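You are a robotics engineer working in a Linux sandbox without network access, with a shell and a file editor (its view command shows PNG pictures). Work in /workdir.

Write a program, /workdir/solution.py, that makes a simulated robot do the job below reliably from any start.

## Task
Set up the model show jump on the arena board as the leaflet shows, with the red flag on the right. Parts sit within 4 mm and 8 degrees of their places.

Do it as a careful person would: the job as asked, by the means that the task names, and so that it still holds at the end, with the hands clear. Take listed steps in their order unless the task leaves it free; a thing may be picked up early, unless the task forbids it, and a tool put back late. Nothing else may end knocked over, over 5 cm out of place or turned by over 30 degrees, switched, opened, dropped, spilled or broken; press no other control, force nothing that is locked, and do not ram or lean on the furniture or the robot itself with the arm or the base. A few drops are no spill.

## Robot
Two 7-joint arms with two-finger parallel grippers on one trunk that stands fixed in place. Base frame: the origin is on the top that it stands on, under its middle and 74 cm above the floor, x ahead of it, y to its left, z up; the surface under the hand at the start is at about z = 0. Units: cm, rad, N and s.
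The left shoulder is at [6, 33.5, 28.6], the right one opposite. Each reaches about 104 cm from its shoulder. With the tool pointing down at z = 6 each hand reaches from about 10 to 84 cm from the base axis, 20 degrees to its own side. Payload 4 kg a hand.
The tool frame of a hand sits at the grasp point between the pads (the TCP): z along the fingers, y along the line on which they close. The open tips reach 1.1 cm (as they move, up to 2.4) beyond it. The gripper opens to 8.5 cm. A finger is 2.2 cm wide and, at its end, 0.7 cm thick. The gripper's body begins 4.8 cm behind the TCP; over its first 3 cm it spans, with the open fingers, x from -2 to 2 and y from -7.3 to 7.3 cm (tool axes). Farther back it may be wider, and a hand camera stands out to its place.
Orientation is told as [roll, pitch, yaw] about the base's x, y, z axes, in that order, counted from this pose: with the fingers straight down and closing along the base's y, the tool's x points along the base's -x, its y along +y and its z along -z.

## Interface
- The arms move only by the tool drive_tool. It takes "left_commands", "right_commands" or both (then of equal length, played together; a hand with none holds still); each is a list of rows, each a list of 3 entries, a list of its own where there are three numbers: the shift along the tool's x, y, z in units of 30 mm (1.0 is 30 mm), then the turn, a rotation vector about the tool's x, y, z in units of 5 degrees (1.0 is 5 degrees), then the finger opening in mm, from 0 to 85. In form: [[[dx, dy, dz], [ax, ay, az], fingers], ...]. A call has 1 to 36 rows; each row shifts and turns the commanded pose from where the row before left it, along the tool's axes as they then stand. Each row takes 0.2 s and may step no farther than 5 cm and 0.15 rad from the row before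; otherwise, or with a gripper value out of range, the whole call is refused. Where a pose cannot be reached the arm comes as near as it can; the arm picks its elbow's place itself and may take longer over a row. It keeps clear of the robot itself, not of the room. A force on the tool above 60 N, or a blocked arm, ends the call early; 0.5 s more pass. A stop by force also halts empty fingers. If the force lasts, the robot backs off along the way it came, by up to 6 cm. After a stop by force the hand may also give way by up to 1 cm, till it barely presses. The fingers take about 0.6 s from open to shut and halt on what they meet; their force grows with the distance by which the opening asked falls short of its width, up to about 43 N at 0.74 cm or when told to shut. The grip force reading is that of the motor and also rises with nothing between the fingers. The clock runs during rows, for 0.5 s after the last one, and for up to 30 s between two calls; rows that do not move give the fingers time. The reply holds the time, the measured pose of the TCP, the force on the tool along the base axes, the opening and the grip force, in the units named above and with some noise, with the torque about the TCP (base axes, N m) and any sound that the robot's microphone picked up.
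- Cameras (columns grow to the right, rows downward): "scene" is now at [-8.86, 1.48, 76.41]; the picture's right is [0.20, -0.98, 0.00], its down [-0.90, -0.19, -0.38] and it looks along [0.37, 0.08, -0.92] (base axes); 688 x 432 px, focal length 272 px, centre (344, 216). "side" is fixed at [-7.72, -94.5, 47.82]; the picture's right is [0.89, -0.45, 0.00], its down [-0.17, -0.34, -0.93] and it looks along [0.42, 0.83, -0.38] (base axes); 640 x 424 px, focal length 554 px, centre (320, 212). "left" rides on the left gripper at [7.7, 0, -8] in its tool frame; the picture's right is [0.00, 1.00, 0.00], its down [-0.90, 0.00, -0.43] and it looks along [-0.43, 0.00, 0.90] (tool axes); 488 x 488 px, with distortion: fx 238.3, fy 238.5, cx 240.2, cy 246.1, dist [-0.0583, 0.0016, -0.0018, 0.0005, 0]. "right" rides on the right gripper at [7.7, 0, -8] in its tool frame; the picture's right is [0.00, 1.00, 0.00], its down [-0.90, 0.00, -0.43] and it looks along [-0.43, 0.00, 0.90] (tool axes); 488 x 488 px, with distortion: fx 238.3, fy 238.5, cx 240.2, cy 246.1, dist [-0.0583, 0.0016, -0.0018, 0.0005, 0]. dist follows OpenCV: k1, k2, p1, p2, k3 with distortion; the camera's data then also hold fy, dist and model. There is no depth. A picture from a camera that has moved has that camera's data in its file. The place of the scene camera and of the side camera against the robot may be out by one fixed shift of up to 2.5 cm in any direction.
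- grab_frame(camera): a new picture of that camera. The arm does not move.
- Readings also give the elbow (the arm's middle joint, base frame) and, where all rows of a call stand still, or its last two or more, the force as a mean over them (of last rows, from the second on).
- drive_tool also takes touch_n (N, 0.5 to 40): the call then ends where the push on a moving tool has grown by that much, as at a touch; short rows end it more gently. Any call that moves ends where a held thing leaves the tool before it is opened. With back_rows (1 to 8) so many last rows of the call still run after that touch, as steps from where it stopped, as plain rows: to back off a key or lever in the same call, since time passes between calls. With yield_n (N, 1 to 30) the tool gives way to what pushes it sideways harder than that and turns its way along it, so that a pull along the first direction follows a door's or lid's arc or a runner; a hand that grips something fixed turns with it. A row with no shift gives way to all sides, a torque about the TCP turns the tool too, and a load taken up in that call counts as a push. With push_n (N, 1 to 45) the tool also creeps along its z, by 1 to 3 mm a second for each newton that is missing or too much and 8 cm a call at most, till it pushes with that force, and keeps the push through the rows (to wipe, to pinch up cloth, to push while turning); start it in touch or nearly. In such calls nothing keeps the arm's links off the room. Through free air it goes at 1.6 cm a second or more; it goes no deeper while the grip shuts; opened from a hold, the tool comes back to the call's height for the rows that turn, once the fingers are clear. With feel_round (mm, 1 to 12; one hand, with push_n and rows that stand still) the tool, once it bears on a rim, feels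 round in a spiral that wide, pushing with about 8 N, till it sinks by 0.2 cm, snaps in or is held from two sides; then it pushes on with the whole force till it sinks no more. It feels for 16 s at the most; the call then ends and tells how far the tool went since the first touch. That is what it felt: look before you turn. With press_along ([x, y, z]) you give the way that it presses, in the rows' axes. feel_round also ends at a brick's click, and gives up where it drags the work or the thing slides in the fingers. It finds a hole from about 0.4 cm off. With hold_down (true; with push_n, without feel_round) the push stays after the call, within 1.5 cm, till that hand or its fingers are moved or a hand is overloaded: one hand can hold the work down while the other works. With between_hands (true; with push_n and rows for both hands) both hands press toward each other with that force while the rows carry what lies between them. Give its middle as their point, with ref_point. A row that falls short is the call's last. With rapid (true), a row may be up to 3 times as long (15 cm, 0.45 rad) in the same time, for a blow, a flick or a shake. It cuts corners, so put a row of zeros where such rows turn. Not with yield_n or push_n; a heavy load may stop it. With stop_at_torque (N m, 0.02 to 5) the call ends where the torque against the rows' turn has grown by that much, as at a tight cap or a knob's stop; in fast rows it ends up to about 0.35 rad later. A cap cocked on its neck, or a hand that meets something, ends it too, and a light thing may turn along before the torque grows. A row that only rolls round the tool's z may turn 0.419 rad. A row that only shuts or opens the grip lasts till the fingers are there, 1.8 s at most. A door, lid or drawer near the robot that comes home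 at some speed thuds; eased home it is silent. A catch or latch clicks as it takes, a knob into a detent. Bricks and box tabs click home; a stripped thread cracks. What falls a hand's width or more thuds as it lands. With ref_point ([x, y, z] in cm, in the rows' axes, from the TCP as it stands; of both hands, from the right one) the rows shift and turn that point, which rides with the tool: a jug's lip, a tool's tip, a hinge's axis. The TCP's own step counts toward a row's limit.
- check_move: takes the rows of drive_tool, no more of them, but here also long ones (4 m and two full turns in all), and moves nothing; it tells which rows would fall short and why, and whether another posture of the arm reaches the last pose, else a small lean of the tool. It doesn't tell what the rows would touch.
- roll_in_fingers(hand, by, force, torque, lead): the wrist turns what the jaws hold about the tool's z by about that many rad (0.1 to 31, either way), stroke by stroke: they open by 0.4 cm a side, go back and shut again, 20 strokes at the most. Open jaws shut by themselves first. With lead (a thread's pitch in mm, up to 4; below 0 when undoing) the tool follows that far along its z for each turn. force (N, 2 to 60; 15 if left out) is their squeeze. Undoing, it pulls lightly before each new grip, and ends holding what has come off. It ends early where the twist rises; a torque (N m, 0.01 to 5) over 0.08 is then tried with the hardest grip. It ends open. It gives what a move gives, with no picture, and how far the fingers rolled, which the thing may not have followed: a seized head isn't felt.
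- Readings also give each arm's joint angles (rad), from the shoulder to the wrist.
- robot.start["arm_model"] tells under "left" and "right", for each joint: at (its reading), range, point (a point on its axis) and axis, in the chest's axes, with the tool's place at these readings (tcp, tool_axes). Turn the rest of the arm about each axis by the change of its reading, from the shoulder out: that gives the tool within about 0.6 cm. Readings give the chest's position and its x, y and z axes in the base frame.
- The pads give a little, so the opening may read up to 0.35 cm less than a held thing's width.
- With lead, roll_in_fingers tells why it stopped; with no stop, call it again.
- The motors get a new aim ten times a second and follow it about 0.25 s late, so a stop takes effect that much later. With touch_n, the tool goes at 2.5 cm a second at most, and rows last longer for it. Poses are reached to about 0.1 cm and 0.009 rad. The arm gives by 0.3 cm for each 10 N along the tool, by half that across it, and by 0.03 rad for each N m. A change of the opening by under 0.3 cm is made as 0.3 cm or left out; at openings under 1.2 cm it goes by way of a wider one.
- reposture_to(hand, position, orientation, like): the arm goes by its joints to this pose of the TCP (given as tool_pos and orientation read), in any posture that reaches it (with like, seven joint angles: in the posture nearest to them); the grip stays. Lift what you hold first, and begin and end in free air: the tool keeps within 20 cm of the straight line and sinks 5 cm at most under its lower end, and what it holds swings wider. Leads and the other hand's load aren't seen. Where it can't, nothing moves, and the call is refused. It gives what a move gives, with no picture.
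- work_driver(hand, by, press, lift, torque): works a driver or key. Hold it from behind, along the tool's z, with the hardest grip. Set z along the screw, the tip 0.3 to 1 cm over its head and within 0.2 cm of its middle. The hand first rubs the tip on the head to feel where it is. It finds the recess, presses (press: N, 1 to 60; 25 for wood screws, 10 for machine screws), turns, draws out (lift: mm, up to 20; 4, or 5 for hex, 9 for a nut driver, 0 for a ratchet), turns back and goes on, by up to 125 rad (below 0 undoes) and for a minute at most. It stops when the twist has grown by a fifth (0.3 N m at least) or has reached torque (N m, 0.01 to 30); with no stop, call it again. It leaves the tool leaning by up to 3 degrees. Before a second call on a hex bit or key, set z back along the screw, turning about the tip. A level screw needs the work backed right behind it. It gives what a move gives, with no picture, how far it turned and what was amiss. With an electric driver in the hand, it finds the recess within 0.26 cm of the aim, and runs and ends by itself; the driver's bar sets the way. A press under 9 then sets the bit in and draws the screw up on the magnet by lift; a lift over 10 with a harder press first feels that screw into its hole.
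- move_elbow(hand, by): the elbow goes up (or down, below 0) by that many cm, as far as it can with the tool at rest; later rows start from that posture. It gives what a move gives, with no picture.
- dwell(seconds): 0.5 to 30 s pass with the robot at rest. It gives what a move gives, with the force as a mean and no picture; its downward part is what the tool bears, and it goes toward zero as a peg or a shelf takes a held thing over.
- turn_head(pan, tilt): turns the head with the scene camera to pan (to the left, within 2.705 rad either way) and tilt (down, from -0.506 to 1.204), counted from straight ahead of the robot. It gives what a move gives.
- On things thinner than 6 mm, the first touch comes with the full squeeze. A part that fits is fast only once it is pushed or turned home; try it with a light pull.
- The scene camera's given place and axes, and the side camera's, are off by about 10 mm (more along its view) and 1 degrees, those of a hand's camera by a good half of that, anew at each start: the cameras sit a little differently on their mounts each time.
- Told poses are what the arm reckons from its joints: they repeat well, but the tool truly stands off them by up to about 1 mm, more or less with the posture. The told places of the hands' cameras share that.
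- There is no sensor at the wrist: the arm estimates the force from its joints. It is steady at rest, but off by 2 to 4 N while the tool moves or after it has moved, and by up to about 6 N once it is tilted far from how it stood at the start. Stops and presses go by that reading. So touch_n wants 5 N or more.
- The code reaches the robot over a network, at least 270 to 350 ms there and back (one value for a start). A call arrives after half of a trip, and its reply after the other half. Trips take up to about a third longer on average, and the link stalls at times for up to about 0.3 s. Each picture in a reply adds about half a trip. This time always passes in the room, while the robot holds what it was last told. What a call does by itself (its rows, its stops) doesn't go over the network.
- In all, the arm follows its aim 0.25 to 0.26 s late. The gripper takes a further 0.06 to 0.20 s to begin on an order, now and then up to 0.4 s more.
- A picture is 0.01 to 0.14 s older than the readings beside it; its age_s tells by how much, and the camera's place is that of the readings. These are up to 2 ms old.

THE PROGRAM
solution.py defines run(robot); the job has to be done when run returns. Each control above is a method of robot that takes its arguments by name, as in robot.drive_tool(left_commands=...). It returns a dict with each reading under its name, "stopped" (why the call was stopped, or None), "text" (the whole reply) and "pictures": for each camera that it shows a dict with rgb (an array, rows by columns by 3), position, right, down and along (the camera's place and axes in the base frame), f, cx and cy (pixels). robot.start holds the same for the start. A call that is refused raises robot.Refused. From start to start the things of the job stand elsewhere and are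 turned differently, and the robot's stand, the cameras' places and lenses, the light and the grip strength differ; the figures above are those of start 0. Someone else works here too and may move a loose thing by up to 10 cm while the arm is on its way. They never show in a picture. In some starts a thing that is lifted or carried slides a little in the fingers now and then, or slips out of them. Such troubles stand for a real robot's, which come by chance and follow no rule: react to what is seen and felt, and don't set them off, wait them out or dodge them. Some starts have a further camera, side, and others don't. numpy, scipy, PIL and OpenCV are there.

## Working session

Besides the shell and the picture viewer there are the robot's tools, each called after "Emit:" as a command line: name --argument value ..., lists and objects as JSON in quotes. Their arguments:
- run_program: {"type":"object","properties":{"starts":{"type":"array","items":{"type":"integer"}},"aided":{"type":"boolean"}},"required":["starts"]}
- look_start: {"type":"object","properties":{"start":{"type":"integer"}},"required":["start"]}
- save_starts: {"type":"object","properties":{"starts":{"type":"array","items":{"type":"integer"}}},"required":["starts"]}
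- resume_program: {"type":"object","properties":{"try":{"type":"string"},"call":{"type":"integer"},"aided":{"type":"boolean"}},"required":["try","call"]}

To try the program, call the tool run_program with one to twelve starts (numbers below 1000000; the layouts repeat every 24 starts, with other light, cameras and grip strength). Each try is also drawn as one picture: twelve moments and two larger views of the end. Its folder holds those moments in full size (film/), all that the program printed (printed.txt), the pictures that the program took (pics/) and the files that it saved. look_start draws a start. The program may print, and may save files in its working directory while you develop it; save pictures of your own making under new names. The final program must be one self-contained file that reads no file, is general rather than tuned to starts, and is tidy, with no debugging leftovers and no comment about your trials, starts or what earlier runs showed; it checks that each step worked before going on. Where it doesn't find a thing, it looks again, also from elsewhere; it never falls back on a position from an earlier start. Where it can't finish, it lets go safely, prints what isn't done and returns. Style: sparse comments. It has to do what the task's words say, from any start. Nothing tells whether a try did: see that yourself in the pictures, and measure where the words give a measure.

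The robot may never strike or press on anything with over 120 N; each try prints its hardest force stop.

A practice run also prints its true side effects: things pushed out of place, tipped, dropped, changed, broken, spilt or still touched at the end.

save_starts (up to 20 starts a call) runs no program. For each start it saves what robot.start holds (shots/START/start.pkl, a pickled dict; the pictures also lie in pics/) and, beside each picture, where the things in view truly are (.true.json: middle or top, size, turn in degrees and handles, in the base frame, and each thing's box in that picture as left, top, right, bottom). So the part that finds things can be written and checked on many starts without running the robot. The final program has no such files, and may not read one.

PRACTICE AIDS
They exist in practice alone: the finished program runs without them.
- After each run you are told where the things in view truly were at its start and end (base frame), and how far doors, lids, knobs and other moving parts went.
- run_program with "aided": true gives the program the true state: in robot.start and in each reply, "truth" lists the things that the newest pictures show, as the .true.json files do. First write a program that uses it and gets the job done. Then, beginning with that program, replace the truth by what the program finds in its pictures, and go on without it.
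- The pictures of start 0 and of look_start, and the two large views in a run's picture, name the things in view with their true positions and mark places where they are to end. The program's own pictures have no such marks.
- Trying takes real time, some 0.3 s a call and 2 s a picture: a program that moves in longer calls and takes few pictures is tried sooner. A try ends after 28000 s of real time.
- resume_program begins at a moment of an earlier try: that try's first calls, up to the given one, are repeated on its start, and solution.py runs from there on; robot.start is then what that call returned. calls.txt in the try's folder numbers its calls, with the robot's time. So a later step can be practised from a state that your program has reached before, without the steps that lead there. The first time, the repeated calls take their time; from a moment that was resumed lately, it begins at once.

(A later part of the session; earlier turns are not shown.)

Emit:
run_program --starts '[1400,1401,1402,1403,1404,1405,1406,1407,1408,1409,1410,1411]' --aided true

```text
start 1400: the program ran to its end; ended at 1536 s after 542 calls; force stops 0; side effects: none; picture: runs/043_start1400/film.png
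truly, at the start (base frame, cm): arena board middle [23.5, 6.9, 0.9], turned -99.0 degrees; short standard middle [41.2, 37.1, 6.6], turned -91.0 degrees; jump cup middle [37.3, -26.1, 0.8], turned -73.0 degrees; short standard middle [41.0, 25.9, 6.6], turned -91.0 degrees; jump cup middle [37.3, -36.4, 0.8], turned -7.0 degrees; red striped pole middle [23.8, 46.4, 1.8], turned -110.0 degrees; tall standard middle [41.2, 42.7, 8.6], turned -91.0 degrees; jump cup middle [42.9, -12.4, 0.8], turned 22.0 degrees; tall standard middle [41.1, 31.5, 8.6], turned -91.0 degrees; jump cup middle [50.6, -22.8, 0.8], turned -33.0 degrees; blue striped pole middle [28.5, 44.7, 1.8], turned -110.0 degrees; brick wall middle [58.3, -16.3, 2.5], turned -5.0 degrees; flower planter middle [43.8, -0.1, 1.6], turned 149.0 degrees; white flag middle [49.9, -7.2, 3.0], turned -115.0 degrees; flower planter middle [25.0, -15.9, 1.6], turned -41.0 degrees; red flag middle [46.1, -31.1, 3.0], turned 163.0 degrees
truly, at the end (base frame, cm): arena board middle [23.6, 6.9, 0.9], turned -99.0 degrees; short standard middle [25.7, 20.2, 6.7], turned 171.0 degrees; jump cup middle [27.8, -6.4, 11.9], turned 81.0 degrees; short standard middle [21.5, -6.4, 6.7], turned 81.0 degrees; jump cup middle [21.7, -5.4, 8.9], turned 81.0 degrees; red striped pole middle [23.6, 6.7, 9.1], turned -99.0 degrees; tall standard middle [27.7, -7.4, 8.7], turned -9.0 degrees; jump cup middle [31.7, 18.2, 11.9], turned -99.0 degrees; tall standard middle [31.9, 19.3, 8.7], turned 81.0 degrees; jump cup middle [25.6, 19.2, 8.9], turned -99.0 degrees; blue striped pole middle [29.7, 5.8, 12.1], turned -99.0 degrees; brick wall middle [23.6, 6.9, 3.8], turned 81.0 degrees; flower planter middle [17.5, 2.7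, 2.9], turned 81.0 degrees; white flag middle [32.0, 20.2, 18.4], turned 81.0 degrees; flower planter middle [18.9, 12.6, 2.9], turned 81.0 degrees; red flag middle [27.5, -8.4, 18.4], turned -99.0 degrees
Trying again: the cup slipped out of the fingers.
Trying again: the white flag slipped out of the fingers.
The jump is set up.
sim 1536 s, real 2023 s, 185 pictures

start 1401: the program ran to its end; ended at 1029 s after 352 calls; force stops 0; side effects: none; picture: runs/043_start1401/film.png
truly, at the start (base frame, cm): arena board middle [25.0, -7.4, 0.9], turned -166.0 degrees; short standard middle [41.0, 28.1, 6.6], turned -97.0 degrees; jump cup middle [47.9, -23.2, 0.8], turned 147.0 degrees; short standard middle [39.7, 17.0, 6.6], turned -97.0 degrees; jump cup middle [26.3, -35.3, 0.8], turned 143.0 degrees; red striped pole middle [26.0, 27.6, 1.8], turned -108.0 degrees; tall standard middle [41.6, 33.7, 8.6], turned -97.0 degrees; jump cup middle [54.0, -48.5, 0.8], turned -47.0 degrees; tall standard middle [40.4, 22.6, 8.6], turned -97.0 degrees; jump cup middle [21.4, -43.0, 0.8], turned 32.0 degrees; blue striped pole middle [30.8, 26.0, 1.8], turned -108.0 degrees; brick wall middle [24.9, -52.9, 2.5], turned 8.0 degrees; flower planter middle [30.4, -25.5, 1.6], turned -129.0 degrees; white flag middle [44.6, -30.0, 3.0], turned 16.0 degrees; flower planter middle [34.3, -38.9, 1.6], turned -2.0 degrees; red flag middle [43.7, -44.2, 3.0], turned 121.0 degrees
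truly, at the end (base frame, cm): arena board middle [25.1, -7.4, 0.9], turned -166.0 degrees; short standard middle [12.0, -10.7, 6.7], turned -166.0 degrees; jump cup middle [38.6, -10.5, 11.9], turned -166.0 degrees; short standard middle [38.2, -4.1, 6.7], turned 14.0 degrees; jump cup middle [13.0, -10.4, 8.9], turned 14.0 degrees; red striped pole middle [25.0, -7.4, 9.1], turned -166.0 degrees; tall standard middle [39.6, -10.2, 8.7], turned -76.0 degrees; jump cup middle [37.1, -4.4, 8.9], turned -166.0 degrees; tall standard middle [13.5, -16.7, 8.7], turned 104.0 degrees; jump cup middle [14.5, -16.4, 11.9], turned 14.0 degrees; blue striped pole middle [26.6, -13.4, 12.1], turned 14.0 degrees; brick wall middle [25.1, -7.4, 3.8], turned 14.0 degrees; flower planter middle [18.9, -3.3, 2.9], turned 14.0 degrees; white flag middle [44.6, -30.0, 3.0], turned 16.0 degrees; flower planter middle [28.6, -0.8, 2.9], turned -166.0 degrees; red flag middle [13.3, -29.3, 0.8], turned -16.0 degrees
Trying again: the red flag slipped out of the fingers.
Trying again: no way to take the red flag.
Trying again: no way to take the red flag.
Trying again: no way to take the red flag.
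Trying again: no way to take the red flag.
Trying again: no way to take the red flag.
Trying again: no way to take the red flag.
Trying again: no way to take the red flag.
Stopping: no way to take the red flag.
Not done: the red flag, the white flag.
sim 1029 s, real 1755 s, 130 pictures

start 1402: the program ran to its end; ended at 1355 s after 485 calls; force stops 0; side effects: none; picture: runs/043_start1402/film.png
truly, at the start (base frame, cm): arena board middle [32.8, 23.0, 0.9], turned -92.0 degrees; short standard middle [47.7, 48.0, 6.6], turned -90.0 degrees; jump cup middle [40.5, -21.8, 0.8], turned -160.0 degrees; short standard middle [47.6, 36.8, 6.6], turned -90.0 degrees; jump cup middle [37.9, -1.6, 0.8], turned -121.0 degrees; red striped pole middle [23.8, 54.9, 1.8], turned -57.0 degrees; tall standard middle [47.7, 53.6, 8.6], turned -90.0 degrees; jump cup middle [38.3, -28.0, 0.8], turned 58.0 degrees; tall standard middle [47.6, 42.4, 8.6], turned -90.0 degrees; jump cup middle [17.7, -14.5, 0.8], turned 42.0 degrees; blue striped pole middle [28.0, 57.6, 1.8], turned -57.0 degrees; brick wall middle [11.8, -11.2, 2.5], turned 89.0 degrees; flower planter middle [28.4, -4.0, 1.6], turned 69.0 degrees; white flag middle [35.0, -10.0, 3.0], turned 45.0 degrees; flower planter middle [12.1, 12.0, 1.6], turned -160.0 degrees; red flag middle [46.7, -1.9, 3.0], turned 36.0 degrees
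truly, at the end (base frame, cm): arena board middle [32.9, 22.8, 0.9], turned -92.0 degrees; short standard middle [32.5, 9.3, 6.7], turned -92.0 degrees; jump cup middle [39.4, 35.1, 11.9], turned -92.0 degrees; short standard middle [33.3, 36.3, 6.7], turned -92.0 degrees; jump cup middle [38.7, 10.2, 11.9], turned 88.0 degrees; red striped pole middle [32.9, 22.8, 9.1], turned -92.0 degrees; tall standard middle [38.7, 9.1, 8.7], turned 178.0 degrees; jump cup middle [33.3, 35.3, 8.9], turned -92.0 degrees; tall standard middle [39.5, 36.1, 8.7], turned -2.0 degrees; jump cup middle [32.5, 10.4, 8.9], turned 88.0 degrees; blue striped pole middle [39.0, 22.6, 12.1], turned -91.0 degrees; brick wall middle [32.9, 22.9, 3.8], turned 88.0 degrees; flower planter middle [27.3, 18.0, 2.9], turned 88.0 degrees; white flag middle [39.5, 37.1, 18.4], turned 88.0 degrees; flower planter middle [27.5, 28.0, 2.9], turned 88.0 degrees; red flag middle [38.6, 8.2, 18.4], turned -92.0 degrees
Trying again: the fingers missed the planter.
Trying again: the short standard slipped out of the fingers.
Trying again: the cup slipped out of the fingers.
Trying again: the white flag slipped out of the fingers.
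The jump is set up.
sim 1354 s, real 2106 s, 160 pictures

start 1403: the program ran to its end; ended at 2330 s after 715 calls; force stops 0; side effects: none; picture: runs/043_start1403/film.png
truly, at the start (base frame, cm): arena board middle [32.1, 11.3, 0.9], turned 9.0 degrees; short standard middle [44.7, 46.8, 6.6], turned -101.0 degrees; jump cup middle [25.2, -6.7, 0.8], turned 164.0 degrees; short standard middle [42.6, 35.8, 6.6], turned -101.0 degrees; jump cup middle [43.1, -27.4, 0.8], turned -50.0 degrees; red striped pole middle [22.2, 42.0, 1.8], turned -78.0 degrees; tall standard middle [45.8, 52.3, 8.6], turned -101.0 degrees; jump cup middle [31.5, -10.6, 0.8], turned 25.0 degrees; tall standard middle [43.7, 41.3, 8.6], turned -101.0 degrees; jump cup middle [39.4, -5.0, 0.8], turned 30.0 degrees; blue striped pole middle [27.1, 43.0, 1.8], turned -78.0 degrees; brick wall middle [20.7, -25.9, 2.5], turned -100.0 degrees; flower planter middle [27.9, -20.6, 1.6], turned -122.0 degrees; white flag middle [48.6, -14.7, 3.0], turned 123.0 degrees; flower planter middle [39.0, -16.4, 1.6], turned 176.0 degrees; red flag middle [41.5, -11.2, 3.0], turned 35.0 degrees
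truly, at the end (base frame, cm): arena board middle [32.2, 11.4, 0.9], turned 9.0 degrees; short standard middle [18.9, 9.4, 6.7], turned 9.0 degrees; jump cup middle [19.0, 15.6, 11.9], turned 9.0 degrees; short standard middle [45.6, 13.4, 6.7], turned -81.0 degrees; jump cup middle [19.9, 9.5, 8.9], turned 9.0 degrees; red striped pole middle [32.3, 11.4, 9.1], turned -172.0 degrees; tall standard middle [18.0, 15.5, 8.7], turned 99.0 degrees; jump cup middle [43.6, 19.3, 11.9], turned -171.0 degrees; tall standard middle [44.6, 19.5, 8.7], turned -171.0 degrees; jump cup middle [44.6, 13.2, 8.9], turned -171.0 degrees; blue striped pole middle [31.4, 17.5, 12.1], turned -172.0 degrees; brick wall middle [32.3, 11.4, 3.8], turned -172.0 degrees; flower planter middle [28.2, 5.2, 2.9], turned -171.0 degrees; white flag middle [17.0, 15.4, 18.4], turned -171.0 degrees; flower planter middle [38.0, 6.6, 2.9], turned -171.0 degrees; red flag middle [45.6, 19.6, 18.4], turned 8.0 degrees
Trying again: the cup slipped out of the fingers.
Trying again: the cup slipped out of the fingers.
Trying again: the red flag slipped out of the fingers.
Trying again: no way to take the red flag.
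The jump is set up.
sim 2330 s, real 8022 s, 209 pictures

start 1404: the program ran to its end; ended at 992 s after 362 calls; force stops 0; side effects: none; picture: runs/043_start1404/film.png
truly, at the start (base frame, cm): arena board middle [31.0, 2.0, 0.9], turned -90.0 degrees; short standard middle [48.4, 32.3, 6.6], turned -83.0 degrees; jump cup middle [21.6, -20.3, 0.8], turned -85.0 degrees; short standard middle [49.8, 21.2, 6.6], turned -83.0 degrees; jump cup middle [44.1, -2.7, 0.8], turned 10.0 degrees; red striped pole middle [29.5, 39.3, 1.8], turned -106.0 degrees; tall standard middle [47.8, 37.9, 8.6], turned -83.0 degrees; jump cup middle [29.7, -21.5, 0.8], turned 15.0 degrees; tall standard middle [49.1, 26.8, 8.6], turned -83.0 degrees; jump cup middle [48.4, -15.0, 0.8], turned -2.0 degrees; blue striped pole middle [34.4, 38.0, 1.8], turned -106.0 degrees; brick wall middle [20.4, -40.7, 2.5], turned -97.0 degrees; flower planter middle [47.2, 5.2, 1.6], turned 92.0 degrees; white flag middle [54.3, -27.5, 3.0], turned -41.0 degrees; flower planter middle [8.7, -4.7, 1.6], turned -128.0 degrees; red flag middle [48.4, -37.8, 3.0], turned 10.0 degrees
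truly, at the end (base frame, cm): arena board middle [30.9, 2.0, 0.9], turned -90.0 degrees; short standard middle [30.9, -11.5, 6.7], turned -90.0 degrees; jump cup middle [30.9, 14.5, 8.9], turned -90.0 degrees; short standard middle [31.0, 15.5, 6.7], turned 180.0 degrees; jump cup middle [37.2, 14.4, 11.9], turned -91.0 degrees; red striped pole middle [30.9, 1.9, 9.7], turned -90.0 degrees; tall standard middle [37.1, -11.5, 8.7], turned 90.0 degrees; jump cup middle [30.9, -10.5, 8.9], turned 90.0 degrees; tall standard middle [37.2, 15.5, 8.7], turned 180.0 degrees; jump cup middle [37.1, -10.5, 11.9], turned 90.0 degrees; blue striped pole middle [34.4, 38.0, 1.8], turned -106.0 degrees; brick wall middle [30.9, 2.0, 3.8], turned -90.0 degrees; flower planter middle [25.4, 7.0, 2.9], turned 89.0 degrees; white flag middle [54.3, -27.5, 3.0], turned -41.0 degrees; flower planter middle [25.4, -2.9, 2.9], turned 90.0 degrees; red flag middle [48.4, -37.8, 3.0], turned 10.0 degrees
Trying again: the cup slipped out of the fingers.
Trying again: the red pole has slid too far in the fingers.
Trying again: there is no spot to put the red pole down.
Trying again: there is no spot to put the red pole down.
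Trying again: there is no spot to put the red pole down.
Trying again: there is no spot to put the red pole down.
Trying again: there is no spot to put the red pole down.
Trying again: there is no spot to put the red pole down.
Trying again: there is no spot to put the red pole down.
Stopping: there is no spot to put the red pole down.
Not done: the red pole, the blue pole, the red flag, the white flag.
sim 992 s, real 2079 s, 114 pictures

start 1405: the program ran to its end; ended at 1425 s after 517 calls; force stops 0; side effects: ju flowers0 on the floor; picture: runs/043_start1405/film.png
truly, at the start (base frame, cm): arena board middle [31.1, -22.4, 0.9], turned -80.0 degrees; short standard middle [36.4, 12.2, 6.6], turned -72.0 degrees; jump cup middle [12.8, -22.2, 0.8], turned 44.0 degrees; short standard middle [39.9, 1.6, 6.6], turned -72.0 degrees; jump cup middle [18.4, -67.7, 0.8], turned -125.0 degrees; red striped pole middle [13.4, 7.5, 1.8], turned -72.0 degrees; tall standard middle [34.6, 17.5, 8.6], turned -72.0 degrees; jump cup middle [6.0, -48.3, 0.8], turned -93.0 degrees; tall standard middle [38.1, 6.9, 8.6], turned -72.0 degrees; jump cup middle [29.3, -56.1, 0.8], turned -135.0 degrees; blue striped pole middle [18.2, 9.0, 1.8], turned -72.0 degrees; brick wall middle [17.5, -42.6, 2.5], turned 180.0 degrees; flower planter middle [6.2, -63.0, 1.6], turned 144.0 degrees; white flag middle [38.0, -45.4, 3.0], turned -64.0 degrees; flower planter middle [40.8, -63.4, 1.6], turned 74.0 degrees; red flag middle [32.3, -43.9, 3.0], turned 145.0 degrees
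truly, at the end (base frame, cm): arena board middle [31.1, -22.4, 0.9], turned -80.0 degrees; short standard middle [36.4, 12.2, 6.6], turned -72.0 degrees; jump cup middle [12.8, -22.2, 0.8], turned 44.0 degrees; short standard middle [39.9, 1.6, 6.6], turned -72.0 degrees; jump cup middle [18.2, -75.2, 0.8], turned -136.0 degrees; red striped pole middle [13.4, 7.5, 1.8], turned -72.0 degrees; tall standard middle [34.6, 17.5, 8.6], turned -72.0 degrees; jump cup middle [6.0, -48.3, 0.8], turned -93.0 degrees; tall standard middle [38.1, 6.9, 8.6], turned -72.0 degrees; jump cup middle [29.3, -56.1, 0.8], turned -135.0 degrees; blue striped pole middle [18.2, 9.0, 1.8], turned -72.0 degrees; brick wall middle [31.1, -22.4, 3.8], turned -80.0 degrees; flower planter middle [-1.2, -8.2, -72.4], turned 12.0 degrees; white flag middle [38.0, -45.4, 3.0], turned -64.0 degrees; flower planter middle [24.8, -18.5, 2.9], turned -80.0 degrees; red flag middle [32.3, -43.9, 3.0], turned 145.0 degrees
Trying again: the planter slipped out of the fingers.
Trying again: the planter slipped out of the fingers.
Stopping: a planter wasn't found.
Not done: the right planter, the right short standard, the left short standard, the right tall standard, the left tall standard, the cup on the right short standard, the cup on the left short standard, the cup on the right tall standard, the cup on the left tall standard, the red pole, the blue pole, the red flag, the white flag.
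sim 1425 s, real 1780 s, 128 pictures

start 1406: the program ran to its end; ended at 1839 s after 564 calls; force stops 0; side effects: none; picture: runs/043_start1406/film.png
truly, at the start (base frame, cm): arena board middle [28.9, 23.4, 0.9], turned 87.0 degrees; short standard middle [38.7, 59.7, 6.6], turned -89.0 degrees; jump cup middle [39.7, -6.8, 0.8], turned -91.0 degrees; short standard middle [39.0, 48.5, 6.6], turned -89.0 degrees; jump cup middle [40.2, -24.8, 0.8], turned -149.0 degrees; red striped pole middle [19.2, 55.0, 1.8], turned -86.0 degrees; tall standard middle [38.6, 65.3, 8.6], turned -89.0 degrees; jump cup middle [43.2, 11.4, 0.8], turned -161.0 degrees; tall standard middle [38.8, 54.1, 8.6], turned -89.0 degrees; jump cup middle [27.6, 0.2, 0.8], turned -116.0 degrees; blue striped pole middle [24.2, 55.3, 1.8], turned -86.0 degrees; brick wall middle [17.8, -8.4, 2.5], turned 18.0 degrees; flower planter middle [35.7, -0.2, 1.6], turned -172.0 degrees; white flag middle [43.9, -2.8, 3.0], turned -94.0 degrees; flower planter middle [7.0, 7.1, 1.6], turned 61.0 degrees; red flag middle [54.4, -2.9, 3.0], turned 118.0 degrees
truly, at the end (base frame, cm): arena board middle [28.9, 23.4, 0.9], turned 86.0 degrees; short standard middle [29.8, 36.9, 6.7], turned -94.0 degrees; jump cup middle [28.2, 11.0, 8.9], turned 86.0 degrees; short standard middle [28.1, 9.9, 6.7], turned -94.0 degrees; jump cup middle [29.8, 35.8, 8.9], turned -93.0 degrees; red striped pole middle [29.0, 23.6, 9.1], turned 87.0 degrees; tall standard middle [23.6, 37.3, 8.7], turned -4.0 degrees; jump cup middle [23.6, 36.2, 11.9], turned -94.0 degrees; tall standard middle [21.9, 10.3, 8.7], turned -94.0 degrees; jump cup middle [21.9, 11.4, 11.9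], turned 86.0 degrees; blue striped pole middle [22.8, 23.9, 12.1], turned 86.0 degrees; brick wall middle [29.0, 23.4, 3.8], turned 86.0 degrees; flower planter middle [34.2, 18.1, 2.9], turned -94.0 degrees; white flag middle [21.9, 9.3, 18.4], turned -93.0 degrees; flower planter middle [34.8, 28.0, 2.9], turned 86.0 degrees; red flag middle [23.7, 38.2, 18.4], turned 86.0 degrees
Trying again: the cup slipped out of the fingers.
The jump is set up.
sim 1839 s, real 3319 s, 174 pictures

start 1407: the program ran to its end; ended at 1420 s after 529 calls; force stops 0; side effects: none; picture: runs/043_start1407/film.png
truly, at the start (base frame, cm): arena board middle [27.6, 15.3, 0.9], turned -138.0 degrees; short standard middle [57.4, 35.6, 6.6], turned -134.0 degrees; jump cup middle [38.3, 4.1, 0.8], turned 141.0 degrees; short standard middle [49.5, 27.6, 6.6], turned -134.0 degrees; jump cup middle [19.1, 27.0, 0.8], turned -136.0 degrees; red striped pole middle [43.8, 44.8, 1.8], turned -134.0 degrees; tall standard middle [61.3, 39.6, 8.6], turned -134.0 degrees; jump cup middle [-5.9, 19.9, 0.8], turned 71.0 degrees; tall standard middle [53.4, 31.6, 8.6], turned -134.0 degrees; jump cup middle [15.8, -23.2, 0.8], turned 20.0 degrees; blue striped pole middle [47.4, 41.3, 1.8], turned -134.0 degrees; brick wall middle [-3.0, -15.3, 2.5], turned -69.0 degrees; flower planter middle [35.0, -1.0, 1.6], turned -110.0 degrees; white flag middle [19.1, -5.3, 3.0], turned -36.0 degrees; flower planter middle [18.6, -16.9, 1.6], turned -77.0 degrees; red flag middle [7.7, 3.3, 3.0], turned 146.0 degrees
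truly, at the end (base frame, cm): arena board middle [27.6, 15.3, 0.9], turned -138.0 degrees; short standard middle [17.5, 6.3, 6.7], turned -139.0 degrees; jump cup middle [22.4, 2.4, 11.9], turned 42.0 degrees; short standard middle [37.7, 24.3, 6.7], turned -138.0 degrees; jump cup middle [36.9, 23.6, 8.9], turned -138.0 degrees; red striped pole middle [27.6, 15.3, 9.1], turned -138.0 degrees; tall standard middle [21.7, 1.7, 8.7], turned -138.0 degrees; jump cup middle [18.3, 7.0, 8.9], turned 41.0 degrees; tall standard middle [41.8, 19.7, 8.7], turned -138.0 degrees; jump cup middle [41.0, 19.0, 11.9], turned -138.0 degrees; blue striped pole middle [31.7, 10.7, 12.1], turned -138.0 degrees; brick wall middle [27.6, 15.3, 3.8], turned 42.0 degrees; flower planter middle [27.7, 22.7, 2.9], turned 42.0 degrees; white flag middle [42.6, 20.3, 18.4], turned 42.0 degrees; flower planter middle [20.2, 16.0, 2.9], turned 42.0 degrees; red flag middle [21.0, 1.1, 18.4], turned -138.0 degrees
Trying again: the cup slipped out of the fingers.
Trying again: the red flag slipped out of the fingers.
The jump is set up.
sim 1420 s, real 1823 s, 173 pictures

start 1408: the program ran to its end; ended at 1108 s after 428 calls; force stops 0; side effects: none; picture: runs/043_start1408/film.png
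truly, at the start (base frame, cm): arena board middle [31.0, 2.0, 0.9], turned -90.0 degrees; short standard middle [46.5, 35.2, 6.6], turned -88.0 degrees; jump cup middle [20.1, -19.8, 0.8], turned -61.0 degrees; short standard middle [46.9, 24.0, 6.6], turned -88.0 degrees; jump cup middle [44.6, -5.9, 0.8], turned -56.0 degrees; red striped pole middle [24.7, 39.0, 1.8], turned -91.0 degrees; tall standard middle [46.2, 40.8, 8.6], turned -88.0 degrees; jump cup middle [41.3, -37.2, 0.8], turned 103.0 degrees; tall standard middle [46.7, 29.6, 8.6], turned -88.0 degrees; jump cup middle [31.5, -33.7, 0.8], turned -86.0 degrees; blue striped pole middle [29.7, 39.0, 1.8], turned -91.0 degrees; brick wall middle [24.5, -47.5, 2.5], turned 117.0 degrees; flower planter middle [16.9, -13.0, 1.6], turned -160.0 degrees; white flag middle [43.2, -12.1, 3.0], turned -80.0 degrees; flower planter middle [48.4, -18.9, 1.6], turned -99.0 degrees; red flag middle [58.2, -29.8, 3.0], turned 46.0 degrees
truly, at the end (base frame, cm): arena board middle [31.1, 1.9, 0.9], turned -90.0 degrees; short standard middle [31.2, -11.6, 6.7], turned 90.0 degrees; jump cup middle [31.1, -10.5, 8.9], turned 91.0 degrees; short standard middle [31.0, 15.5, 6.7], turned 0.0 degrees; jump cup middle [31.0, 14.4, 8.9], turned -90.0 degrees; red striped pole middle [31.0, 2.0, 9.1], turned -90.0 degrees; tall standard middle [37.3, -11.5, 8.7], turned 0.0 degrees; jump cup middle [37.3, -10.5, 11.9], turned 90.0 degrees; tall standard middle [37.2, 15.5, 8.7], turned -90.0 degrees; jump cup middle [37.2, 14.4, 11.9], turned -90.0 degrees; blue striped pole middle [37.2, 2.0, 12.1], turned -90.0 degrees; brick wall middle [31.1, 2.0, 3.8], turned 90.0 degrees; flower planter middle [25.5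, 6.9, 2.9], turned 90.0 degrees; white flag middle [37.2, 16.5, 18.4], turned 90.0 degrees; flower planter middle [25.6, -3.1, 2.9], turned -90.0 degrees; red flag middle [37.4, -12.5, 18.4], turned -90.0 degrees
Trying again: the fingers missed the planter.
Trying again: the cup slipped out of the fingers.
The jump is set up.
sim 1108 s, real 1413 s, 137 pictures

start 1409: the program ran to its end; ended at 1736 s after 600 calls; force stops 0; side effects: none; picture: runs/043_start1409/film.png
truly, at the start (base frame, cm): arena board middle [29.2, 18.1, 0.9], turned -92.0 degrees; short standard middle [38.4, 51.2, 6.6], turned -87.0 degrees; jump cup middle [46.2, 21.4, 0.8], turned -127.0 degrees; short standard middle [38.9, 40.0, 6.6], turned -87.0 degrees; jump cup middle [12.3, 4.9, 0.8], turned -14.0 degrees; red striped pole middle [19.4, 52.1, 1.8], turned -80.0 degrees; tall standard middle [38.1, 56.8, 8.6], turned -87.0 degrees; jump cup middle [46.8, 7.6, 0.8], turned 137.0 degrees; tall standard middle [38.7, 45.6, 8.6], turned -87.0 degrees; jump cup middle [32.0, -5.8, 0.8], turned -75.0 degrees; blue striped pole middle [24.3, 53.0, 1.8], turned -80.0 degrees; brick wall middle [23.0, -16.7, 2.5], turned -84.0 degrees; flower planter middle [32.1, -17.5, 1.6], turned -7.0 degrees; white flag middle [47.1, -8.9, 3.0], turned 75.0 degrees; flower planter middle [13.5, -12.3, 1.6], turned 112.0 degrees; red flag middle [39.8, -17.3, 3.0], turned 139.0 degrees
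truly, at the end (base frame, cm): arena board middle [29.2, 18.1, 0.9], turned -92.0 degrees; short standard middle [29.7, 31.6, 6.7], turned -2.0 degrees; jump cup middle [29.7, 30.6, 8.9], turned -92.0 degrees; short standard middle [28.8, 4.6, 6.7], turned -92.0 degrees; jump cup middle [28.8, 5.7, 8.9], turned 88.0 degrees; red striped pole middle [29.3, 18.1, 9.1], turned 88.0 degrees; tall standard middle [35.0, 4.4, 8.7], turned -92.0 degrees; jump cup middle [36.0, 30.4, 11.9], turned -92.0 degrees; tall standard middle [36.0, 31.4, 8.7], turned 88.0 degrees; jump cup middle [35.1, 5.5, 11.9], turned 88.0 degrees; blue striped pole middle [35.5, 17.9, 12.1], turned -92.0 degrees; brick wall middle [29.2, 18.2, 3.8], turned 88.0 degrees; flower planter middle [24.0, 23.4, 2.9], turned 88.0 degrees; white flag middle [36.0, 32.4, 18.4], turned 88.0 degrees; flower planter middle [23.6, 13.4, 2.9], turned -92.0 degrees; red flag middle [35.0, 3.5, 18.4], turned -92.0 degrees
Trying again: the tall standard slipped out of the fingers.
Trying again: the right tall standard didn't go home.
Trying again: no way to take the cup.
Trying again: the cup slipped out of the fingers.
Trying again: the red flag slipped out of the fingers.
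The jump is set up.
sim 1736 s, real 2464 s, 193 pictures

start 1410: the program ran to its end; ended at 2152 s after 729 calls; force stops 0; side effects: none; picture: runs/043_start1410/film.png
truly, at the start (base frame, cm): arena board middle [28.9, 22.2, 0.9], turned -1.0 degrees; short standard middle [37.5, 49.9, 6.6], turned -91.0 degrees; jump cup middle [41.8, -28.0, 0.8], turned -115.0 degrees; short standard middle [37.3, 38.7, 6.6], turned -91.0 degrees; jump cup middle [20.4, -17.6, 0.8], turned -35.0 degrees; red striped pole middle [21.7, 50.7, 1.8], turned -99.0 degrees; tall standard middle [37.6, 55.5, 8.6], turned -91.0 degrees; jump cup middle [15.1, -3.5, 0.8], turned -102.0 degrees; tall standard middle [37.4, 44.3, 8.6], turned -91.0 degrees; jump cup middle [30.5, -27.0, 0.8], turned -45.0 degrees; blue striped pole middle [26.6, 49.9, 1.8], turned -99.0 degrees; brick wall middle [30.5, -2.9, 2.5], turned -119.0 degrees; flower planter middle [50.7, -19.8, 1.6], turned -88.0 degrees; white flag middle [44.9, -1.5, 3.0], turned -37.0 degrees; flower planter middle [45.7, 8.0, 1.6], turned 95.0 degrees; red flag middle [52.1, -11.3, 3.0], turned -60.0 degrees
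truly, at the end (base frame, cm): arena board middle [29.0, 22.2, 0.9], turned -1.0 degrees; short standard middle [15.5, 22.5, 6.7], turned -91.0 degrees; jump cup middle [23.7, 17.2, 5.2], turned -9.0 degrees; short standard middle [42.5, 21.8, 6.7], turned -91.0 degrees; jump cup middle [41.4, 21.8, 8.9], turned 179.0 degrees; red striped pole middle [21.7, 50.7, 1.8], turned -99.0 degrees; tall standard middle [15.7, 28.7, 8.7], turned -1.0 degrees; jump cup middle [41.5, 28.0, 11.9], turned 179.0 degrees; tall standard middle [42.6, 28.0, 8.7], turned 179.0 degrees; jump cup middle [16.6, 22.5, 8.9], turned -1.0 degrees; blue striped pole middle [26.6, 49.9, 1.8], turned -99.0 degrees; brick wall middle [29.0, 22.2, 3.8], turned -1.0 degrees; flower planter middle [23.9, 16.8, 2.9], turned 179.0 degrees; white flag middle [44.9, -1.5, 3.0], turned -37.0 degrees; flower planter middle [33.8, 16.5, 2.9], turned -1.0 degrees; red flag middle [52.1, -11.3, 3.0], turned -60.0 degrees
Trying again: the fingers missed the planter.
Trying again: the fingers missed the cup.
Trying again: the cup slipped out of the fingers.
Stopping: a cup wasn't found.
Not done: the cup on the left tall standard, the red pole, the blue pole, the red flag, the white flag.
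sim 2152 s, real 2619 s, 240 pictures

start 1411: the program ran to its end; ended at 3084 s after 897 calls; force stops 0; side effects: none; picture: runs/043_start1411/film.png
truly, at the start (base frame, cm): arena board middle [25.2, 15.6, 0.9], turned 94.0 degrees; short standard middle [34.9, 49.9, 6.6], turned -75.0 degrees; jump cup middle [9.4, -13.3, 0.8], turned 130.0 degrees; short standard middle [37.8, 39.1, 6.6], turned -75.0 degrees; jump cup middle [42.9, 20.6, 0.8], turned 98.0 degrees; red striped pole middle [21.5, 53.6, 1.8], turned -88.0 degrees; tall standard middle [33.4, 55.3, 8.6], turned -75.0 degrees; jump cup middle [23.4, -29.8, 0.8], turned 142.0 degrees; tall standard middle [36.3, 44.5, 8.6], turned -75.0 degrees; jump cup middle [24.0, -7.4, 0.8], turned -158.0 degrees; blue striped pole middle [26.5, 53.8, 1.8], turned -88.0 degrees; brick wall middle [35.4, -17.7, 2.5], turned 36.0 degrees; flower planter middle [43.0, 4.3, 1.6], turned 78.0 degrees; white flag middle [35.4, -4.5, 3.0], turned -5.0 degrees; flower planter middle [3.2, 10.4, 1.6], turned 111.0 degrees; red flag middle [41.6, -4.4, 3.0], turned 124.0 degrees
truly, at the end (base frame, cm): arena board middle [25.1, 15.5, 0.9], turned 93.0 degrees; short standard middle [24.3, 29.0, 6.7], turned -177.0 degrees; jump cup middle [25.9, 3.1, 8.9], turned 94.0 degrees; short standard middle [25.9, 2.0, 6.7], turned -86.0 degrees; jump cup middle [18.2, 27.6, 11.9], turned -87.0 degrees; red striped pole middle [25.1, 15.5, 9.1], turned 94.0 degrees; tall standard middle [18.1, 28.6, 8.7], turned 3.0 degrees; jump cup middle [24.4, 28.0, 8.9], turned -87.0 degrees; tall standard middle [19.7, 1.6, 8.7], turned -177.0 degrees; jump cup middle [19.7, 2.7, 11.9], turned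 93.0 degrees; blue striped pole middle [19.0, 15.1, 12.1], turned 94.0 degrees; brick wall middle [25.1, 15.5, 3.8], turned -86.0 degrees; flower planter middle [30.3, 20.8, 2.9], turned -87.0 degrees; white flag middle [30.2, -1.9, 3.0], turned 154.0 degrees; flower planter middle [30.9, 10.9, 2.9], turned -87.0 degrees; red flag middle [18.1, 29.7, 18.4], turned 94.0 degrees
Trying again: the wall slipped out of the fingers.
Trying again: the wall slipped out of the fingers.
Trying again: the wall wasn't made out in the fingers.
Trying again: the cup slipped out of the fingers.
Trying again: the red flag slipped out of the fingers.
Trying again: the red flag slipped out of the fingers.
Trying again: the red flag slipped out of the fingers.
Trying again: the red flag slipped out of the fingers.
Trying again: no way to take the white flag.
Trying again: no way to take the white flag.
Trying again: no way to take the white flag.
Trying again: no way to take the white flag.
Trying again: no way to take the white flag.
Trying again: no way to take the white flag.
Trying again: no way to take the white flag.
Trying again: no way to take the white flag.
Stopping: no way to take the white flag.
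Not done: the white flag.
sim 3084 s, real 4729 s, 301 pictures
```

```bash
cd /workdir
grep -c "^[0-9]* [0-9] ok" v/f[234].txt;  grep FAIL v/f[234].txt | sed 's/standard/st/g'| cut -c1-250; pgrep -f fdrop2; python sm.py 043_start1404 | tail -18 | cut -c1-220; python sm.py 043_start1405 | cut -c1-220
```

```text
v/f2.txt:48
v/f3.txt:24
v/f4.txt:24
268/715s cup r w2.18 t53>STAGE 12.3 g0.58 g0.61 g0.60/139 | low 0.73 
      286/770s ('cup', '[ 30.68 -30.66   3.24] y123.7 t90.0', 'up 0.00', [0.91, 0.88, 0.64], 'lead 0.16') (3.0s)
      288/776s ('cup', '[ 30.69 -30.65   3.22] y148.5 t90.0', 'up 0.00', [0.91, 0.93, 0.64, 0.91], 'lead 0.28') (3.9s)
      290/787s ('cup', '[ 29.65 -29.57   3.18] y-48.3 t86.2', 'up 0.07', [0.71, 0.73, 0.66, 0.88, 0.76], 'lead 0.04') (5.0s)
299/829s cup r w2.18 t53>STAGE 6.2 looks4 g0.38 g0.38 g0.37/106 | low 0.68 
314/867s cup r w4.29 t0> -0.3 g0.44 g0.44 g0.47/159 [-0.06 0.06] | low 0.47 
333/919s red pole l w1.2 t12> 1.0 g0.94 g0.93 g0.94 g0.94/240 [0.82 0.01] [0.82 0.17] [0.82 0.03] [0.82 0.10] | low 0.65 MOVED 0.07 3.2
    357/975s Trying again: the red pole has slid too far in the fingers.
    357/975s Trying again: there is no spot to put the red pole down.
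    357/975s Trying again: there is no spot to put the red pole down.
    357/975s Trying again: there is no spot to put the red pole down.
    357/975s Trying again: there is no spot to put the red pole down.
    357/975s Trying again: there is no spot to put the red pole down.
    357/975s Trying again: there is no spot to put the red pole down.
    357/975s Trying again: there is no spot to put the red pole down.
    357/975s Stopping: there is no spot to put the red pole down.
    362/992s Not done: the red pole, the blue pole, the red flag, the white flag.
    362/992s sim 992 s, real 2079 s, 114 pictures
== 043_start1405
42/119s wall r w2.2 t24> 1.2 looks10 g0.87 g0.88 g0.82 g0.65/226 [0.05 0.05] | low 0.75 
60/163s planter r w6.0 t12> 1.1 g0.83 g0.81 g0.78/247 [0.53 0.03] [0.55 0.04] FEEL [0.01 0.24] | low 0.61 
83/213s planter r w6.0 t12> 1.3 g0.75 g0.79 g0.70/241 !89/227s| heard: thud | stopped in row 10 (right hand): the held thing left the tool; the commanded pose is now the measured one | low 1.00 
    89/227s Trying again: the planter slipped out of the fingers.
      98/254s ('planter', '[ 18.89 -68.11   1.11] y168.4 t90.0', 'up -0.00', [0.88, 0.87, 0.92], 'lead 1.00') (1.0s)
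100/270s planter r w6.0 t12>STAGE 9.4 g0.74 g0.74 g0.73/118 !115/316s 0.6] TOUCH heard: thud | stopped (right hand): the held thing left the tool; the commanded pose is now the measured one | low 1.00 
    115/316s Trying again: the planter slipped out of the fingers.
 !433/1176sreposture_to REFUSED it found no way there; nothing moved SLOT('right planter', False | low 1.00 
    514/1413s Stopping: a planter wasn't found.
    516/1425s Not done: the right planter, the right short standard, the left short standard, the right tall standard, the left tall standard, the cup on the right 
    516/1425s sim 1425 s, real 1780 s, 128 pictures
```

```bash
cd /workdir && ls && wc -l src/*.py && diff -rq src src_023; cat build.sh
```

```text
__pycache__
b1.py
b2.py
build.sh
c1.py
c2.py
c3.py
c4.py
cs.py
cs3.py
devlib.py
dims.py
e1.py
e2.py
ed.py
fake.py
fdrop.py
fdrop2.py
fk.sh
fwhy.py
g1.py
g2.py
h1.py
h10.py
h11.py
h12.py
h13.py
h14.py
h15.py
h2.py
h20.py
h21.py
h22.py
h23.py
h24.py
h3.py
h4.py
h5.py
h6.py
h7.py
h8.py
h9.py
k1.py
k2.py
k3.py
k4.py
k5.py
m1.py
m2.py
m3.py
mounts16.pkl
pics
r1.py
r2.py
r3.py
r4.py
r5.py
r6.py
r7.py
reg.py
rp.py
runs
s1.py
s2.py
s3.py
s4.py
s5.py
s6.py
samples.pkl
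shots
sm.py
snaplib.py
solution.py
src
src_010
src_011
src_012
src_013
src_014
src_015
src_016
src_017
src_018
src_019
src_020
src_021
src_022
src_023
start0
startmounts.pkl
t1.py
t10.py
t11.py
t12.py
t13.py
t14.py
t2.py
t3.py
t4.py
t5.py
t6.py
t7.py
t8.py
t9.py
t_follow.py
t_kin.py
t_lay.py
t_spot.py
tools_list.py
truthlib.py
u1.py
u2.py
u3.py
u4.py
u5.py
u6.py
u7.py
v
v24.py
v6.py
v8.py
v8b.py
w1.py
w2.py
w3.py
w4.py
w5.py
w6.py
w7.py
w8.py
w9.py
   188 src/10_geom.py
   121 src/20_arm.py
   222 src/30_fit.py
   159 src/40_kinds.py
   367 src/50_spot.py
    75 src/55_tumble.py
   199 src/60_motion.py
   156 src/70_plan.py
   345 src/80_world.py
   679 src/90_job.py
    24 src/dev_drop.py
    79 src/dev_hook.py
    25 src/dev_resume.py
    52 src/explore2.py
    62 src/explore_base.py
    33 src/x_small.py
     1 src/x_survey.py
  2787 total
#!/bin/sh
# build.sh [dev]
cd /workdir; cat src/[0-9]*.py > solution.py
[ "$1" = dev ] && cat src/dev_hook.py >> solution.py
[ -n "$2" ] && cat "$2" >> solution.py
python -m py_compile solution.py && wc -l solution.py
```

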